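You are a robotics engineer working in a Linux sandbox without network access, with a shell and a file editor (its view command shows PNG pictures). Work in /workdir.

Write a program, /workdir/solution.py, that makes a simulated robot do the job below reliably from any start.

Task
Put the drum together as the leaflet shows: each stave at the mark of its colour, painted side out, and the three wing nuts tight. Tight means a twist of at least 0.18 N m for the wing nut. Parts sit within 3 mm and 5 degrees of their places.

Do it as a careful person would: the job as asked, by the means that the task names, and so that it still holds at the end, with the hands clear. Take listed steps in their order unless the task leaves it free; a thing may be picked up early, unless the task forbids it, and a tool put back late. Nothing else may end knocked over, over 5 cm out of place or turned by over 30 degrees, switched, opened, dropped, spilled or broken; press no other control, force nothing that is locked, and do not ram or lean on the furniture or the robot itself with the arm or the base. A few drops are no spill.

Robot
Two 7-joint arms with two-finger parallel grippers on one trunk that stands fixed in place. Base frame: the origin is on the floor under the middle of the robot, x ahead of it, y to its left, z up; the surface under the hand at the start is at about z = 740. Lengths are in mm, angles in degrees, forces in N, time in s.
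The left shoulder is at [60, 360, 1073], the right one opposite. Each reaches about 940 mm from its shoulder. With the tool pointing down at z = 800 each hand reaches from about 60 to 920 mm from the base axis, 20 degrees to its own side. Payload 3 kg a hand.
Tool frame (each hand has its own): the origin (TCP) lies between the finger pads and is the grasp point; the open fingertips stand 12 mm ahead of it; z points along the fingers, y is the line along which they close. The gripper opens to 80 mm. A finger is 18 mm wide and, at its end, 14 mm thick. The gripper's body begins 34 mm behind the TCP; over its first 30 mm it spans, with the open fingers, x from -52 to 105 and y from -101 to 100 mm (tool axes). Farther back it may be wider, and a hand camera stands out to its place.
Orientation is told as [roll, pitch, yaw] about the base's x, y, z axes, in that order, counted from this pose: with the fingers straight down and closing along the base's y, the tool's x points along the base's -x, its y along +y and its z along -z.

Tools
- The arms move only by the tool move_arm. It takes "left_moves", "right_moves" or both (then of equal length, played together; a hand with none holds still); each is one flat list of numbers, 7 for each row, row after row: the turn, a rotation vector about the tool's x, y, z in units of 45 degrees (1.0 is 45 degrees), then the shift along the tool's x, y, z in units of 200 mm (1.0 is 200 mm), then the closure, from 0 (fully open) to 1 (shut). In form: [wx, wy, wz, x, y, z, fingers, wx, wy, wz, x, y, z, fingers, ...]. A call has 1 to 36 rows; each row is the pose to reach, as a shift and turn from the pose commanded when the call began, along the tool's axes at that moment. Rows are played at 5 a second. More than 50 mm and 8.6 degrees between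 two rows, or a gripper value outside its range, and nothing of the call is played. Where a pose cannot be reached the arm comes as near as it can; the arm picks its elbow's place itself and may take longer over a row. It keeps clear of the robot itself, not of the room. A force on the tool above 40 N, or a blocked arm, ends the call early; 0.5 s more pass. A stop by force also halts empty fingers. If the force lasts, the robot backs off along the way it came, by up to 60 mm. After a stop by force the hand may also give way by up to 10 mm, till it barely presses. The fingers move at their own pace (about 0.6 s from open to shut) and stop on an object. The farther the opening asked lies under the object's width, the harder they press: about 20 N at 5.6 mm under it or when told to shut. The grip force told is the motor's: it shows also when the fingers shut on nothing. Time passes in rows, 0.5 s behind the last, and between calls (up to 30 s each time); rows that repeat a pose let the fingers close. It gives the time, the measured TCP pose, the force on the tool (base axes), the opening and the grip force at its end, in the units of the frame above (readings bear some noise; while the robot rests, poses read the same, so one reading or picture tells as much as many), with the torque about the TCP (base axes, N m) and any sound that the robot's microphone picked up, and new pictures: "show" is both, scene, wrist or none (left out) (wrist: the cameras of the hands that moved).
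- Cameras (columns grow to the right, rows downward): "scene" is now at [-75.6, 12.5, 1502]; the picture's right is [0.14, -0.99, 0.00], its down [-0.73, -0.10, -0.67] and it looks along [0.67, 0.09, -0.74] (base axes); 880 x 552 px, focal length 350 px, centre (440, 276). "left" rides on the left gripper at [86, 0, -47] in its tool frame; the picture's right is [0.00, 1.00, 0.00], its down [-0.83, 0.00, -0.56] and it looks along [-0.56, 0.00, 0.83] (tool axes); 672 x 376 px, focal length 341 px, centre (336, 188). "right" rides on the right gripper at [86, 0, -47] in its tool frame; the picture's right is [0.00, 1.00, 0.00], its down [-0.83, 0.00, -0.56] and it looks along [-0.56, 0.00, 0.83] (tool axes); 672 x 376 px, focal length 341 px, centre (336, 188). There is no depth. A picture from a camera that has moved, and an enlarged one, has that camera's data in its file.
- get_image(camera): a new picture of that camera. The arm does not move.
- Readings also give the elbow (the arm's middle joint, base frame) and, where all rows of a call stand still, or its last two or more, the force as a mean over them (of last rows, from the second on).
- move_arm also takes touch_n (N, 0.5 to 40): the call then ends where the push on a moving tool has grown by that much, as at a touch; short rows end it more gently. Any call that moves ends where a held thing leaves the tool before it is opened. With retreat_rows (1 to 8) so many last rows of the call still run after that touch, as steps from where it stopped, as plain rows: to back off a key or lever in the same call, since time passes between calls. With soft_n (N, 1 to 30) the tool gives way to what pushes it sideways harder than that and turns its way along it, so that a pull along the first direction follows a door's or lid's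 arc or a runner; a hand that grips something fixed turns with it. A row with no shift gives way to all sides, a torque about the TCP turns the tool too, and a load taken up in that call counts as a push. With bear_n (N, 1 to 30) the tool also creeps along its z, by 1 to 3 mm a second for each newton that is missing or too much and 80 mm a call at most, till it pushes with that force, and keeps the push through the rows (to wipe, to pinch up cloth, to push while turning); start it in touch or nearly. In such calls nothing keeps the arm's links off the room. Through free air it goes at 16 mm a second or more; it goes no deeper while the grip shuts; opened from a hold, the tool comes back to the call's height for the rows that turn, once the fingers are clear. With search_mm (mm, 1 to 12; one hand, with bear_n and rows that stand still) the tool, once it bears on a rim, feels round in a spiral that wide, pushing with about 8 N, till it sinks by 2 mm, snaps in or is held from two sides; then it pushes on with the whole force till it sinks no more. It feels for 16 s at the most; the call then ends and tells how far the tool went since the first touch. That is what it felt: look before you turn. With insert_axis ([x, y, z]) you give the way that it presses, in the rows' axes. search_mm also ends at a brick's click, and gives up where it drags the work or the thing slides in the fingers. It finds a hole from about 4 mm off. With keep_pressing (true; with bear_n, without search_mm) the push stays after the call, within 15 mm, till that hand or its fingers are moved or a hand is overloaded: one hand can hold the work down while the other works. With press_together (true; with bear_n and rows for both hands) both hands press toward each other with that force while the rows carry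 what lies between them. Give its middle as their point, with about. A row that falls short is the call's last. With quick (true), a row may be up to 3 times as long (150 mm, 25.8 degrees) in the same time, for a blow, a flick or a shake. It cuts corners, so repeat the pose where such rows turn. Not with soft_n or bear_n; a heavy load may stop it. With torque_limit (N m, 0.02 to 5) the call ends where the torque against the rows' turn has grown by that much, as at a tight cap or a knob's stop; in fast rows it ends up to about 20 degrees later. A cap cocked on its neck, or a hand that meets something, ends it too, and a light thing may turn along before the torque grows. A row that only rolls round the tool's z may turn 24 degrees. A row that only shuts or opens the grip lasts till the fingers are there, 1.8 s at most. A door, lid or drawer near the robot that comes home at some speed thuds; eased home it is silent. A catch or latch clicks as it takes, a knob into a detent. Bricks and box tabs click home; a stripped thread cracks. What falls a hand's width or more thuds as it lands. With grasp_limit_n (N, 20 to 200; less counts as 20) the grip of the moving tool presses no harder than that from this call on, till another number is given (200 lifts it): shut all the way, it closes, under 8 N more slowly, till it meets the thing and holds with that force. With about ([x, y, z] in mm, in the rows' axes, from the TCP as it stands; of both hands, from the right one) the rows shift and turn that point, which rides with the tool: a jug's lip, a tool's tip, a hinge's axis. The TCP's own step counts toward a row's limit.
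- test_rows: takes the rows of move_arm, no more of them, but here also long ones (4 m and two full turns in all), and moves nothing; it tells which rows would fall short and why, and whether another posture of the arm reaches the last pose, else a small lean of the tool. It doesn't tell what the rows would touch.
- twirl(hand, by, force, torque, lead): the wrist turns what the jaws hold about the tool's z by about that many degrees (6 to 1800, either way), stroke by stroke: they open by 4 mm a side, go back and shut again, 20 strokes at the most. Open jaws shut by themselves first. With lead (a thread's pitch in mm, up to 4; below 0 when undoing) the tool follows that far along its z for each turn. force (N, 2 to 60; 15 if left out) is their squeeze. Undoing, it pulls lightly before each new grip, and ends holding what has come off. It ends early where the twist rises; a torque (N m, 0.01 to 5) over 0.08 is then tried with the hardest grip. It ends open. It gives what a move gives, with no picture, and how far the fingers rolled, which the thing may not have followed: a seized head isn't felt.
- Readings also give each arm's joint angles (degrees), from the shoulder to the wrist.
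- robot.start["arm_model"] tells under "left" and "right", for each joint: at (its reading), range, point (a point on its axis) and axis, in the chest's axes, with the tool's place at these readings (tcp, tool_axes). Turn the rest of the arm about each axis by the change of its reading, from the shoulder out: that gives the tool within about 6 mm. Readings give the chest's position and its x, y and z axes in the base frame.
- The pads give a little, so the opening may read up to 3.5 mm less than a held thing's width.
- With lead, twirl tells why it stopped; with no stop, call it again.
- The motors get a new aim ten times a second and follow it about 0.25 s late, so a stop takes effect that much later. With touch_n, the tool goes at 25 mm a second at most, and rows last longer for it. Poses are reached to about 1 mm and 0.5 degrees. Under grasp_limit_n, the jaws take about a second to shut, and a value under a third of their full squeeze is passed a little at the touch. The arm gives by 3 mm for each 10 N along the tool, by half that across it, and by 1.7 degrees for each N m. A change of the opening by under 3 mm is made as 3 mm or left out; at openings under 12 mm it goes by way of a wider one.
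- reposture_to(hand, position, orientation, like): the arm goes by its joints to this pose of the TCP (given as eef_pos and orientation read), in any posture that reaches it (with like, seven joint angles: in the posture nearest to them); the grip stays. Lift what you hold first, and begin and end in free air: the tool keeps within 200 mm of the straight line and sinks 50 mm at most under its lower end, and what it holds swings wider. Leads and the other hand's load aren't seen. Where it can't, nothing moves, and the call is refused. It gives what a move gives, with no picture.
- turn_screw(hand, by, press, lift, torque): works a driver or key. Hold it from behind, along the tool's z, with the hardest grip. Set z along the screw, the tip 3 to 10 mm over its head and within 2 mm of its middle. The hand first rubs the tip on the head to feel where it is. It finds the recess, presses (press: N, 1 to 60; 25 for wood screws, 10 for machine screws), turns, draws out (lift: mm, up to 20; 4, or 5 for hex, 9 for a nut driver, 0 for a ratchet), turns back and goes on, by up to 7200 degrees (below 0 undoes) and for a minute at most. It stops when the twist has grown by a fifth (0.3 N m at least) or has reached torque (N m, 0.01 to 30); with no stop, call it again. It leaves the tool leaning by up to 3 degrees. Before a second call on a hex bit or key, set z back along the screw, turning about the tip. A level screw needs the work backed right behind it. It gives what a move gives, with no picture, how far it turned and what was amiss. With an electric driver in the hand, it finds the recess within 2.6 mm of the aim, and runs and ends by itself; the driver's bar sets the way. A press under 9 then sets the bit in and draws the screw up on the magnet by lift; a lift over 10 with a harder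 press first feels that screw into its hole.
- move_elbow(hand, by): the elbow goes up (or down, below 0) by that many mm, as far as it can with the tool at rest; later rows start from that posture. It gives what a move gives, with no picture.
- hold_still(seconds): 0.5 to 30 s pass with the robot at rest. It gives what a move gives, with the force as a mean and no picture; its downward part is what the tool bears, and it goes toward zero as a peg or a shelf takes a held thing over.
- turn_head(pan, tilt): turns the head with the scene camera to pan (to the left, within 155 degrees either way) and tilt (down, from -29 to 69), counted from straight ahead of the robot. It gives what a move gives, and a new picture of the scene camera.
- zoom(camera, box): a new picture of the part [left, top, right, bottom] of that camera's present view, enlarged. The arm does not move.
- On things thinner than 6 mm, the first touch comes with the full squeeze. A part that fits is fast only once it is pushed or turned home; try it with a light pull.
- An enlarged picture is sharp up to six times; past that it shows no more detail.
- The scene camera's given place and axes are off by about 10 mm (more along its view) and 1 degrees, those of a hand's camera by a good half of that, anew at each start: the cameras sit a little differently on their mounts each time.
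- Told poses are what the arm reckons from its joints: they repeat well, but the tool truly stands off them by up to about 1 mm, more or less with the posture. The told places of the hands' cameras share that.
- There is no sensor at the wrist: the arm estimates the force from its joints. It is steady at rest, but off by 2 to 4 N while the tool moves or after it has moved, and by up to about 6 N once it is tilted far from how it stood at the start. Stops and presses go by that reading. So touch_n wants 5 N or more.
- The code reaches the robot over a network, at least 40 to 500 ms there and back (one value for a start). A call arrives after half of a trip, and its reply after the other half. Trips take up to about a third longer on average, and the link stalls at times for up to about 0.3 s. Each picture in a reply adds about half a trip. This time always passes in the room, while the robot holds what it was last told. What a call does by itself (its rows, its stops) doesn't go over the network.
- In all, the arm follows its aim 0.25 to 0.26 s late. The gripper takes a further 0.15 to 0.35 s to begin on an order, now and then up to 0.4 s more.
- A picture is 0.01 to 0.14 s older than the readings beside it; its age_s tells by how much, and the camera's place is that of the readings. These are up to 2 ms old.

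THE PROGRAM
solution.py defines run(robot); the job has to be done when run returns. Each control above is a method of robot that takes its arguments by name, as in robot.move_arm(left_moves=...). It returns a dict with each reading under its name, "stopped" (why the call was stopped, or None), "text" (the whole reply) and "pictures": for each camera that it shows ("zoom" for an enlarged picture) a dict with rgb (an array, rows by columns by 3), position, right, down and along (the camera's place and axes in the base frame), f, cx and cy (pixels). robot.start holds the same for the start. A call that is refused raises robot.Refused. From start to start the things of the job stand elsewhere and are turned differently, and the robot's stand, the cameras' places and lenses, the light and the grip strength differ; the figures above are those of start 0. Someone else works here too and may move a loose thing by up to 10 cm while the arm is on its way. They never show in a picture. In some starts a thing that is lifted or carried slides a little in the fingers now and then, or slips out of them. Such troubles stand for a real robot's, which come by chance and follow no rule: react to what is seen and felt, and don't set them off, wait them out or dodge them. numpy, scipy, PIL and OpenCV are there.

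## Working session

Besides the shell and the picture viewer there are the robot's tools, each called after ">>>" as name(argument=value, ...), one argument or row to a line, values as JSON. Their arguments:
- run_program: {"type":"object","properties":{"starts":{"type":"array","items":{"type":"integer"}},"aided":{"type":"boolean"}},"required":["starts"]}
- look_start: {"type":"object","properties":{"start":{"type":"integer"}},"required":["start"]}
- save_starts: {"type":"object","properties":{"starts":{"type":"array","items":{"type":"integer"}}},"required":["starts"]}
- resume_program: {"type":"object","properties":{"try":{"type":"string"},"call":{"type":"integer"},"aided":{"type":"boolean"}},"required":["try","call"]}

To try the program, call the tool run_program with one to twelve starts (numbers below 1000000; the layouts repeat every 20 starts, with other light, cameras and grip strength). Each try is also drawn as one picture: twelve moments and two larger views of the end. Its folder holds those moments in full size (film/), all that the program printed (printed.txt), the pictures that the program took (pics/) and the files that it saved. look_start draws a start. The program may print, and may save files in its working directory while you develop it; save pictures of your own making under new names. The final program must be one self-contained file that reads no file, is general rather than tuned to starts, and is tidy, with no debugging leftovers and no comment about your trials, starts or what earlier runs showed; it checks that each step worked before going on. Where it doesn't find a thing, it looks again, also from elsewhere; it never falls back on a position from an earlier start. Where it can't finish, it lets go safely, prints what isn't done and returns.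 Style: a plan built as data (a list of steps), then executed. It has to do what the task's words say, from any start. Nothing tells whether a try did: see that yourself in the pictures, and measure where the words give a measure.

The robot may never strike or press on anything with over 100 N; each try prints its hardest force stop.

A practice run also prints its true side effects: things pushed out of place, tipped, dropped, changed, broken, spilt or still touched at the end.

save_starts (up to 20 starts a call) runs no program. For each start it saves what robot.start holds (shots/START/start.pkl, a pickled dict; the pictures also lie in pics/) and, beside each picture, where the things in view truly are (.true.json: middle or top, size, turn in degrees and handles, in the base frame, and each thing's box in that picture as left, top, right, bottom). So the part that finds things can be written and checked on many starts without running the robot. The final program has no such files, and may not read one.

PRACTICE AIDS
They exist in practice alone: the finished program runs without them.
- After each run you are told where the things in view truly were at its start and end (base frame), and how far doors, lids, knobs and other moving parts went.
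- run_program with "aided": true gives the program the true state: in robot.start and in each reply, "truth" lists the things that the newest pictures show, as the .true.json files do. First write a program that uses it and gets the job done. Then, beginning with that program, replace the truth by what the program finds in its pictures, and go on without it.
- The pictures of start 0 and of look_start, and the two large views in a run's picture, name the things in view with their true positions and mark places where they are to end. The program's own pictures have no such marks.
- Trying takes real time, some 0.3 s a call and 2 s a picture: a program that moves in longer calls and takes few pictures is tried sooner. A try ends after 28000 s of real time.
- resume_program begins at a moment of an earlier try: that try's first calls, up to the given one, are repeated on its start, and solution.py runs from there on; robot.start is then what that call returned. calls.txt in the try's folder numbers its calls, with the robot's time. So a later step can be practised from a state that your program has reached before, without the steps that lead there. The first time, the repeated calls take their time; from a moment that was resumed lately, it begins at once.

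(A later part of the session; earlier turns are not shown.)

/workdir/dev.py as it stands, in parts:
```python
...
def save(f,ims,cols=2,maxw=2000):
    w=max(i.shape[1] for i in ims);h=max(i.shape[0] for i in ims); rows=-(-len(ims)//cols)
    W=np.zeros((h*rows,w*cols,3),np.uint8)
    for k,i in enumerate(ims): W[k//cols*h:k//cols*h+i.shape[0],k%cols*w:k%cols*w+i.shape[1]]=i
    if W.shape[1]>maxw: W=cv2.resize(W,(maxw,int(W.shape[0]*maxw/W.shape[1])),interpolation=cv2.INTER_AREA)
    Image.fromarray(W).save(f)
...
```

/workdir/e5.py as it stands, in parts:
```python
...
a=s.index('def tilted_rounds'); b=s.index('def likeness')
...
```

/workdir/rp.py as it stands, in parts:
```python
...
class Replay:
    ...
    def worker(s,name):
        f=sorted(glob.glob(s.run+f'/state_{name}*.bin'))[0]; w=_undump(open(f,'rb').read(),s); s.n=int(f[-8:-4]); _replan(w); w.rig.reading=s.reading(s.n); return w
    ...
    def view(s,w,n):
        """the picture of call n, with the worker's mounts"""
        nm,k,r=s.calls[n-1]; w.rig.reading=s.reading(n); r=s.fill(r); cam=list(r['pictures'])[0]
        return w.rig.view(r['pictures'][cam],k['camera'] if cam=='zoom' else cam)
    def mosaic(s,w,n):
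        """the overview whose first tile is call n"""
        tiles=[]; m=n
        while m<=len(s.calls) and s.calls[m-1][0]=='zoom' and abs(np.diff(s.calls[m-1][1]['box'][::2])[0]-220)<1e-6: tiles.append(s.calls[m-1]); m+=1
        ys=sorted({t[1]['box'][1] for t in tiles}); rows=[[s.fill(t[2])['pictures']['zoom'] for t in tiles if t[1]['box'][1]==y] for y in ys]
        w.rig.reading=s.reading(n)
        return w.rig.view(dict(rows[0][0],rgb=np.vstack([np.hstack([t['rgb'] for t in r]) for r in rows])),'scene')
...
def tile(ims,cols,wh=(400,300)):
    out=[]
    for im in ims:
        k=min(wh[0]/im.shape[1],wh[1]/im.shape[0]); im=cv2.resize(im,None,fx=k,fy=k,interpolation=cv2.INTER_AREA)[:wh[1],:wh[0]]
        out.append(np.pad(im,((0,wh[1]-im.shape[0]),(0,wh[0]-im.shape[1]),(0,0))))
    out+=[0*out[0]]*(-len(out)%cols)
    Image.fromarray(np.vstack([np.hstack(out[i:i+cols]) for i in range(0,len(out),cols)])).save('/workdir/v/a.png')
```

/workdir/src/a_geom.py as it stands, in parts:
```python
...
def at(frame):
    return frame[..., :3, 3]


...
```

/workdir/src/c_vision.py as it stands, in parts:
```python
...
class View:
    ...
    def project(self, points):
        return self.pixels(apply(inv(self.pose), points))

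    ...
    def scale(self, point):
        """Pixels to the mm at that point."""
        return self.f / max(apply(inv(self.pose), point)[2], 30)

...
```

```bash
cd /workdir && cat src/e_find.py; cat rp.py | head -60
```

```text
# ---------------------------------------------------------------- finding things

TABLE = 740.0
AREA = np.array([[300, -500], [980, 620]], float)
FLAT = [4, 4, 1, 0.3, 0.3, 4]
LYING_NUT = [turn(pitch * Y) @ turn(roll * Z) for pitch, roll in ((90, 0), (116, 0), (90, 22), (90, -22))]
RESTS = {"ring": [np.eye(3)], "head": [np.eye(3)], "hoop": [np.eye(3)], "buffer": [np.eye(3), turn(90 * Y)],
         "nut": LYING_NUT + [np.eye(3), turn(180 * Y)]}


def chart(view, height, step, area=AREA):
    """The picture as seen from above at that height: its points, their colours, and which are in sight."""
    xs, ys = (np.arange(low, high, step) for low, high in np.transpose(area))
    points = grid(xs, ys, height).reshape(len(xs), len(ys), 3)
    pixels = view.project(points)
    return points, view.read(view.rgb, pixels), view.inside(pixels)


def summits(points, values, size, least):
    found = (values == ndimage.maximum_filter(values, size)) & (values > least)
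    return points[found][np.argsort(-values[found])]


def find_base(view, base):
    """Finds the base by its circle of marks, in a picture whose camera may be well off. Tells how well it shows."""
    points, image, seen = chart(view, TABLE + BASE_HEIGHT, 2.0)
    radius = np.hypot(*np.meshgrid(span(82, 2), span(82, 2)))
    marks, middle = (abs(radius - 55) < 5) | (abs(radius - 75) < 6), radius < 42
    kernel = (marks / marks.sum() - 2 * middle / middle.sum()).astype(np.float32)
    paints = paint_map(image)
    shares = np.min([cv2.filter2D(((paints == k) & seen).astype(np.float32), -1, kernel) for k in range(2)], 0)
    found = [(0, base.pose)]
    for spot in summits(points, shares, 21, 0.02)[:6]:
        if max(f[0] for f in found) > 0.45:
            break
        toward = (at(view.pose) - spot) / (view.pose[2, 3] - spot[2])
        rests = [pose(toward * rise + TABLE * Z) for rise in span(30, 6)]
        frames = (pose(spot * [1, 1, 0] + grid(span(9, 3), span(9, 3), 0))[:, None, None] @ np.array(rests)[:, None]
                  @ spin(Z, span(18, 4))).reshape(-1, 4, 4)
        found += hunt([view], base, frames, 3, span(3, 1), [4, 4, 8, 1.5, 1.5, 4], [], 3)
    best = max(found, key=lambda f: f[0])[1]
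    found = []
    for turned in 0, 40, 80:
        base.pose = best @ spin(Z, turned)
        found.append((sharpen([view], base, [4, 4, 8, 1.5, 1.5, 2], []), base.pose))
    quality, base.pose = max(found, key=lambda f: f[0])
    return quality


def lattice(area, step):
    return grid(*(np.arange(low, high, step) for low, high in np.transpose(area)))


def find_round(views, body, floor, others, area=AREA):
    """Poses of the ring, the head or the hoop, as (support, pose), best first. One view finds it only where it lies flat."""
    places, others = lattice(area, 4.0), [b for b in others if b is not body]
    for thing in others:
        if thing.kind in WALLED + ("base",) and not thing.hand:
            places = places[np.linalg.norm(places - at(thing.pose)[:2], axis=1) > 140]
    turns = span(60, 2) if body.kind == "hoop" else [0]
    found = hunt(views, body, spread_out(shift(z=floor), places, [0]), 4, turns, FLAT, others, 5) if len(places) else []
    if len(views) > 1:
        starts = [frame for _, frame in found[:1]]
        if not found or found[0][0] < 0.6:
            starts += tilted_rounds(views, body, floor, others, area)
        found = [either_way_up(views, body, frame, others) for frame in starts]
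    return sorted(found, key=lambda f: -f[0])


def without_ears(body, frame):
    return Body(body.kind, body.shape.where(lambda x, y, z: np.hypot(x, y) < 87), frame)


def relief_of(bodies, floor, area, step):
    """The height of the known things over each cell of the area. Nothing can lie on a leaflet."""
    relief = np.full(np.int32((area[1] - area[0]) / step) + 2, floor)
    for body in (b for b in bodies if not b.hand):
        points = apply(body.pose, body.shape.cloud)
        cells = tuple(np.clip(np.int32((points[:, :2] - area[0]) / step), 0, np.array(relief.shape) - 1).T)
        np.maximum.at(relief, cells, 5000 if body.kind == "leaflet" else points[:, 2])
    return np.maximum(relief, ndimage.maximum_filter(relief * (relief == 5000), 3))


def round_scores(views, wall, frames, blur, most):
    """The views' scores together. One that sees the part edge on counts for little, as any straight edge would do."""
    faces = [abs((unit(at(frames) - at(view.pose)) * frames[:, :3, 2]).sum(1)) for view in views]
    return sum(scores(view, wall, frames, blur, most=most) * np.minimum(face / 0.35, 1) for view, face in zip(views, faces))


def tilted_rounds(views, body, floor, others, area, step=8.0):
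    """The likeliest poses of a round part at any tilt, with its lowest point on the table or set down on what is known."""
    wall, places, wide = without_ears(body, body.pose), lattice(area, step), area + [[-120], [120]]
    relief, rim = relief_of(others, floor, wide, step), Shape(cloud=np.concatenate([polar(80, span(180, 12), z) for z in (0, 20)]))
    frames, values = [], []
    for tilt in range(0, 181 if body.kind == "head" else 91, 10):
        for way in np.linspace(0, 360, max(round(36 * np.sin(np.radians(tilt))), 1), endpoint=False):
            rest = resting(rim, turn(tilt * polar(1, way)), floor)
            under = apply(rest, rim.cloud)
            cells = np.int32((places[:, None] + under[:, :2] - wide[0]) / step)
            sunk = np.sort(relief[cells[..., 0], cells[..., 1]] - under[:, 2])
            on_table = np.column_stack([places, np.zeros(len(places))])[sunk[:, -14] < 15]
            on_things = np.column_stack([places, sunk[:, -3]])[(sunk[:, -3] > 6) & (sunk[:, -3] < 210) & (abs(tilt - 90) > 35)]
            tries = pose(np.vstack([on_table, on_things])) @ rest
            merit = round_scores(views, wall, tries, 4.5, 40)
            best = np.argsort(-merit)[:20]
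            frames.append(tries[best])
            values.append(merit[best])
    around = grid(*[span(4, 4)] * 6)
    starts = peaks(np.concatenate(frames), np.concatenate(values), 40, 10, rim.cloud[::9])
    frames = np.reshape([varied(frame, pose(middle_of(body, frame)), around) for frame in starts], (-1, 4, 4))
    return peaks(frames, round_scores(views, wall, frames, 2, 100), 5, 14, [[0, 0, 10], [0, 0, 70]])


def either_way_up(views, body, frame, others):
    """Fits a round part that is about in that pose, or upside down in it. Returns the best (support, pose)."""
    found, middle = [], shift(z=body.shape.cloud.mean(0)[2])
    sights = [pose(at(frame @ middle), turn(swing(Z, at(frame @ middle) - at(view.pose)))) for view in views]
    for over in 0, 180:
        wall = without_ears(body, frame @ middle @ spin(X, over) @ inv(middle))
        frames = np.concatenate([varied(wall.pose, sight, grid(0, 0, span(27, 3), span(6, 3), span(6, 3), 0)) for sight in sights])
        wall.pose = frames[round_scores(views, wall, frames, 1.8, 120).argmax()]
        sharpen(views, wall, [4, 4, 4, 5, 5, 5], others, (5, 2.5, 1.5))
        turned = wall.pose @ spin(Z, span(60, 1.5) if body.kind == "hoop" else [0])
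        whole = Body(body.kind, body.shape, turned[sum(scores(view, body, turned, 1.5, most=500) for view in views).argmax()])
        quality = sharpen(views, whole, [2, 2, 2, 2, 2, 2], others, (2, 1, 0.8))
        facing_most = max(abs(sight[:3, 2] @ whole.pose[:3, 2]) for sight in sights)
        found.append((quality * min(sum(len(view.showing(whole, others)) for view in views) / 300, facing_most / 0.35, 1), whole.pose))
    return max(found, key=lambda f: f[0])


def likeness(view, kind, height, area):
    """Where, seen from above, the picture is brassier (nut) or blacker (buffer) than its surroundings."""
    points, image, seen = chart(view, height, 1.5, np.array(area) + [[-40], [40]])
    ground, image = cv2.medianBlur(image, 51), cv2.GaussianBlur(image, (0, 0), 0.8)
    if kind == "nut":
        like = (tint(image)[..., 1] < tint(ground)[..., 1] - 0.22) & (tint(image)[..., 0] > 0)
    else:
        like = (abs(tint(image)).max(-1) < 0.25) & (image.max(-1) < 0.8 * ground.max(-1))
    return points, cv2.GaussianBlur((like & seen).astype(np.float32), (0, 0), 5.5 if kind == "nut" else 4)


def find_small(views, body, floor, others, area=AREA, most=14):
    """Places where a buffer or a nut may lie, as (support, pose), best first."""
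    rest, spots = [b for b in others if b is not body], []
    for view in views:
        points, like = likeness(view, body.kind, floor + 8, area)
        seen = summits(points, like, 17, 0.2 if body.kind == "nut" else 0.35)
        seen = seen[((seen[:, :2] > area[0]) & (seen[:, :2] < area[1])).all(1) & ~view.hidden(seen + 8 * Z, rest)]
        spots += [spot for spot in seen[:most // len(views)] if all(norm(spot - s) > 6 for s in spots)]
    rests = [resting(body.shape, axes, floor) for axes in RESTS[body.kind]]
    found = []
    for spot in spots:
        frames = spread_out(rests, spot[:2] + grid(span(8, 1.6), span(8, 1.6)), np.arange(0, 360, 9))
        found += hunt(views, body, frames, 1.6, span(4, 2), [2, 2, 1, 4, 4, 4], rest, 4)[:1]
    return sorted((f for f in found if any(has_colour(view, body, f[1]) for view in views)), key=lambda f: -f[0])


def has_colour(view, body, frame):
    """Whether the view shows brass where a nut in that pose would be, or black where a buffer would."""
    points = apply(frame, 0.3 * body.shape.cloud.mean(0) + 0.7 * body.shape.cloud)
    colours, ground = (view.read(view.rgb, view.project(p)[None])[0] for p in (points, points.mean(0) + polar(26, span(180, 10))))
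    red, blue = tint(colours).T
    match = (blue < -0.7) & (red < 0.6) if body.kind == "nut" else colours.max(1) < 0.62 * np.median(ground.max(1))
    return match.mean() > 0.3


def straight_edges(views, heights, area, leaflets):
    """For each straight edge of each view that is not print: the pairs of ends that it may have at those pairs of heights."""
    for view in views:
        view.field(1)
        lines = cv2.HoughLinesP(np.uint8(view.fields[0].any(2)), 1, np.pi / 180, 20, minLineLength=28, maxLineGap=5)
        for line in np.reshape([] if lines is None else lines, (-1, 2, 2)) + 0.5:
            ends = np.stack([view.on_level(line[k], heights[:, k:k + 1]) for k in (0, 1)], 1)
            length = np.linalg.norm(ends[:, 1] - ends[:, 0], axis=1)
            ends = ends[(length > 22) & (length < 140) & ((ends[..., :2] > area[0]) & (ends[..., :2] < area[1])).all((1, 2))]
            ends = ends[~view.hidden(ends.mean(1) + 20 * unit(ends.mean(1) - at(view.pose)), leaflets)]
            if len(ends):
                yield ends


def along_edge(first, last, offsets):
    """Poses of a stave that runs along the line between two points, with those offsets from it and one end anywhere beyond."""
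    slides = span(max(STAVE_LENGTH - norm(last - first), 0) / 2, 6) + STAVE_LENGTH / 2
    return pose([[x, y, z] for x, y in offsets for z in slides])


def lying_staves(views, floor, area, leaflets):
    """Poses of a stave that lies on a face, on the table or on low things, along any edge that one view shows."""
    for first, last in itertools.chain.from_iterable(straight_edges(views, grid(*[floor + np.arange(5, 36, 10)] * 2), area, leaflets)):
        way = unit(last - first)
        across = unit(np.cross(Z, way))
        yield pose((first + last) / 2, np.column_stack([across, np.cross(way, across), way])) \
            @ along_edge(first, last, grid([-24, -20, 20, 24], 0.5))


def leaning_staves(views, floor, area, leaflets, count=60):
    """Poses of a stave along the edges in space on which the views agree best."""
    along, found, kept = np.linspace(0.05, 0.95, 10)[:, None], [], []
    for ends in straight_edges(views, grid(*[floor + np.arange(1, 240, 4.0)] * 2), area, leaflets):
        agree = [view.agreement(ends[:, :1] * (1 - along) + ends[:, 1:] * along, 2) for view in views]
        merit = (np.sum(agree, 0) - np.max(agree, 0)) * np.sqrt(np.linalg.norm(ends[:, 1] - ends[:, 0], axis=1))
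        found.append((merit.max(), ends[merit.argmax()]))
    for _, ends in sorted(found, key=lambda f: -f[0]):
        if len(kept) < count and all(np.linalg.norm(np.cross(ends - k[0], unit(k[1] - k[0])), axis=1).max() > 4 for k in kept):
            kept.append(ends)
    for first, last in kept:
        corners = along_edge(first, last, ((-20.9, 5.5), (20.9, 5.5), (-23.4, -1.4), (23.4, -1.4)))
        for way in last - first, first - last:
            yield pose((first + last) / 2, turn(swing(Z, way))) @ spin(Z, span(180, 10)[1:])[:, None] @ corners


def standing_staves(others):
    """Poses of a stave that stands in or on a slot of the base or of the rack."""
    for body in others:
        slots = {"base": BASE_SLOTS, "rack": RACK_SLOTS}.get(body.kind)
        if slots is not None:
            yield body.pose @ slots[:, None] @ varied(np.eye(4), np.eye(4), grid(span(3, 3), span(3, 3), [0, TENON], 0, 0, span(8, 8)))


def steady(frames, others, floor):
    """In which poses a stave could stay: over the table, not in a leaflet, and borne under its middle or on both sides of it."""
    points = (frames[:, :3, :3] @ grid(span(20, 20), 0, np.arange(-132, 1, 12)).T + frames[:, :3, 3:]).transpose(0, 2, 1)
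    good = points[..., 2].min(1) > floor - 6
    for leaflet in (b for b in others if b.kind == "leaflet"):
        local = apply(inv(leaflet.pose @ spin(Y, LEAFLET_LEAN)), points[:, ::5])
        good &= ((local[..., 0] > 6) & (abs(local[..., 1]) < 200)).sum(1) < 2
    points, things = points[good], cKDTree(np.concatenate([apply(b.pose, b.shape.cloud) for b in others if b.kind != "leaflet"]))
    touch = (points[..., 2] < floor + 10) | (things.query(points, distance_upper_bound=14)[0] < 14)
    along = ((points - points.mean(1, keepdims=True))[..., :2] * unit(frames[good, None, :2, 2])).sum(2)
    good[good] = (touch & (along < 15)).any(1) & (touch & (along > -15)).any(1)
    return good


def find_stave(views, stave, floor, others, area):
    """Poses in which a stave may stand, lean or lie, as (support, pose), best first."""
    leaflets, starts = [b for b in others if b.kind == "leaflet"], []
    for source in lying_staves(views, floor, area, leaflets), leaning_staves(views, floor, area, leaflets), standing_staves(others):
        frames = np.concatenate([np.reshape(f, (-1, 4, 4)) for f in (stave.pose, *source)])
        frames = frames[steady(frames, others, floor)]
        values = np.sort([scores(view, stave, frames, 2.5, most=90) for view in views], 0)[-2:].sum(0)
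        starts += peaks(frames, values, 4, 20, [[0, 0, -60]])
    found = [flipped(views, frame, floor, others) for frame in [stave.pose] + starts]
    return sorted(found, key=lambda f: -f[0])


def flipped(views, frame, floor, others):
    """Fits a stave that is about in that pose, with either end and either face first. Returns the best (support, pose)."""
    found = []
    for end, face in grid([0, 180], [0, 180]):
        stave = Body("stave", STAVE, frame @ shift(z=-60) @ spin(X, end) @ spin(Z, face) @ shift(z=60))
        quality = sharpen(views, stave, [4, 4, 4, 6, 6, 6], others, (6, 3, 1.5, 0.8))
        quality *= min(sum(len(view.showing(stave, others)) for view in views) / 150, 1) * paint_agreement(views, stave, others)
        found.append((quality * (1 if steady(stave.pose[None], others, floor)[0] else 0.7), stave.pose))
    return max(found, key=lambda f: f[0])


def paints_seen(views, stave, others):
    """The paints that the views show on the stave's outer side, top end, inner side and tenon, unless they see it edge on."""
    depths = np.arange(-100, 0, 8)
    outer = (polar(69.6, span(12, 6) + 90) - 63.5 * Y + depths[:, None, None] * Z).reshape(-1, 3)
    faces = (outer, Y), (grid(span(15, 3), span(2, 2), 0.5), Z), (grid(span(14, 7), -6, depths), Y), \
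        (grid(span(8, 4), [-3.8, 3.4], [-128, -124]), Y)
    seen = []
    for points, normal in faces:
        facing_views = [v for v in views if abs(unit(apply(inv(stave.pose), at(v.pose)) - points.mean(0)) @ normal) > 0.2]
        seen.append([paint for v in facing_views if (paint := paint_of(v.colour(apply(stave.pose, points), others + [stave])))])
    return seen


def paint_agreement(views, stave, others):
    """1 where the faces that should be painted are and the others are not, and less for each face that is otherwise."""
    faces = paints_seen(views, stave, others)
    return np.prod([0.75 + 0.25 * np.mean([(paint == "wood") == (k > 1) for paint in paints] or [1]) for k, paints in enumerate(faces)])


def stave_paint(views, stave, others):
    outer, top = paints_seen(views, stave, others)[:2]
    paints = [paint for paint in outer + outer + top if paint != "wood"]
    return max(paints, key=paints.count, default=None)


FINDERS = {"ring": find_round, "hoop": find_round, "head": find_round, "stave": find_stave, "buffer": find_small, "nut": find_small}

"""offline replay: from rp import *; R=Replay(run); w=R.worker(step) ..."""
OFFLINE=True; STOP=99; STATE=''; PATCH=''
exec(open('/workdir/dv.py').read())
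exec(open('/workdir/hooks.py').read())
import zlib
class End(Exception): pass
class Replay:
    class Refused(Exception): pass
    def __init__(s,run):
        s.run=run if run.startswith('/') else '/workdir/runs/'+run; s.calls=[]
        with open(s.run+'/calls.pkl','rb') as f:
            s._start=pickle.load(f)
            while True:
                try: s.calls.append(pickle.load(f))
                except Exception: break
        s.files=sorted(glob.glob(s.run+'/pics/*.png')); s.crc={}; s.n=0; s.i=0
        c=s.run+'/crc.pkl'
        if os.path.exists(c): s.crc=pickle.load(open(c,'rb'))
        else:
            for f in s.files: s.crc[zlib.crc32(np.ascontiguousarray(np.array(Image.open(f).convert('RGB'))).tobytes())]=f
            pickle.dump(s.crc,open(c,'wb'))
        s.start=s.fill(s._start); s.n=s._start.get('first',0); s.calls=[('none',{},s._start)]*s.n+s.calls
    def fill(s,o):
        if isinstance(o,dict): return {k:((np.array(Image.open(s.crc[v[1]]).convert('RGB')) if v[1] in s.crc else np.zeros((552,880,3),np.uint8)) if k=='rgb' else s.fill(v)) for k,v in o.items()}
        return o
    def __getattr__(s,name):
        if name.startswith('_'): raise AttributeError(name)
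        def call(**k):
            if s.n>=len(s.calls): raise End('no more calls')
            nm,kk,r=s.calls[s.n]
            if nm!=name: raise End(f'call {s.n+1} differs: {nm} vs {name}')
            s.n+=1
            if isinstance(r,str): raise s.Refused(r)
            return s.fill(r)
        return call
    def states(s): return sorted(os.path.basename(f) for f in glob.glob(s.run+'/state_*.bin'))
    def worker(s,name):
        f=sorted(glob.glob(s.run+f'/state_{name}*.bin'))[0]; w=_undump(open(f,'rb').read(),s); s.n=int(f[-8:-4]); _replan(w); w.rig.reading=s.reading(s.n); return w
    def reading(s,n):
        while n>0 and (isinstance(s.calls[n-1][2],str) or 'left_eef_pos' not in s.calls[n-1][2]): n-=1
        return s.calls[n-1][2] if n else s.start
    def view(s,w,n):
        """the picture of call n, with the worker's mounts"""
        nm,k,r=s.calls[n-1]; w.rig.reading=s.reading(n); r=s.fill(r); cam=list(r['pictures'])[0]
        return w.rig.view(r['pictures'][cam],k['camera'] if cam=='zoom' else cam)
    def mosaic(s,w,n):
        """the overview whose first tile is call n"""
        tiles=[]; m=n
        while m<=len(s.calls) and s.calls[m-1][0]=='zoom' and abs(np.diff(s.calls[m-1][1]['box'][::2])[0]-220)<1e-6: tiles.append(s.calls[m-1]); m+=1
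        ys=sorted({t[1]['box'][1] for t in tiles}); rows=[[s.fill(t[2])['pictures']['zoom'] for t in tiles if t[1]['box'][1]==y] for y in ys]
        w.rig.reading=s.reading(n)
        return w.rig.view(dict(rows[0][0],rgb=np.vstack([np.hstack([t['rgb'] for t in r]) for r in rows])),'scene')
    def list(s,a=0,b=9999):
        print(' '.join(f"{i+1}:{c[1].get('camera','')[:1].upper() if c[0]=='get_image' else 'Z' if c[1]['camera']=='scene' else 'z'}" for i,c in enumerate(s.calls) if c[0] in('zoom','get_image') and a<=i+1<=b))
def tile(ims,cols,wh=(400,300)):
    out=[]
    for im in ims:
        k=min(wh[0]/im.shape[1],wh[1]/im.shape[0]); im=cv2.resize(im,None,fx=k,fy=k,interpolation=cv2.INTER_AREA)[:wh[1],:wh[0]]
        out.append(np.pad(im,((0,wh[1]-im.shape[0]),(0,wh[0]-im.shape[1]),(0,0))))
    out+=[0*out[0]]*(-len(out)%cols)
```

```bash
cd /workdir && cat > t60.py <<'E'
from rp import *
import sys
ims=[]
for run,st in (('054_start141','99_0326'),('054_start137','99_0340'),('054_start138','99_0306'),('054_start144','99_0265')):
    R=Replay(run); w=R.worker(st); n=R.n
    calls=[i+1 for i,c in enumerate(R.calls) if c[0] in('zoom','get_image') and i+1>n]
    hv=[i for i in calls if R.calls[i-1][0]=='get_image'][:2]
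    vs=[R.mosaic(w,calls[0])]+[R.view(w,i) for i in hv]
    for v in vs:
        c=v.project(at(w.bench.base.pose)+90*Z); r=140*v.scale(at(w.bench.base.pose)+90*Z)
        x0,y0=np.maximum(np.int32(c-r),0); x1,y1=np.int32(c+r)
        ims.append(v.rgb[y0:y1,x0:x1]); print(run,v.rgb.shape,round(r/140,2))
Image.fromarray(tile(ims,6,(330,330))).save('v/a.png')
E
python t60.py
```

```text
054_start141 (1104, 1760, 3) 1.52
054_start141 (376, 672, 3) 1.25
054_start141 (376, 672, 3) 1.25
054_start137 (1104, 2640, 3) 1.88
054_start137 (376, 672, 3) 1.3
054_start137 (376, 672, 3) 1.3
054_start138 (1104, 2640, 3) 1.53
054_start138 (376, 672, 3) 1.27
054_start138 (376, 672, 3) 1.26
054_start144 (1104, 1760, 3) 1.47
054_start144 (376, 672, 3) 1.27
054_start144 (376, 672, 3) 1.27Traceback (most recent call last):
  File "/workdir/t60.py", line 13, in <module>
    Image.fromarray(tile(ims,6,(330,330))).save('v/a.png')
    ~~~~~~~~~~~~~~~^^^^^^^^^^^^^^^^^^^^^^^
    arr = obj.__array_interface__
          ^^^^^^^^^^^^^^^^^^^^^^^
AttributeError: 'NoneType' object has no attribute '__array_interface__'
```

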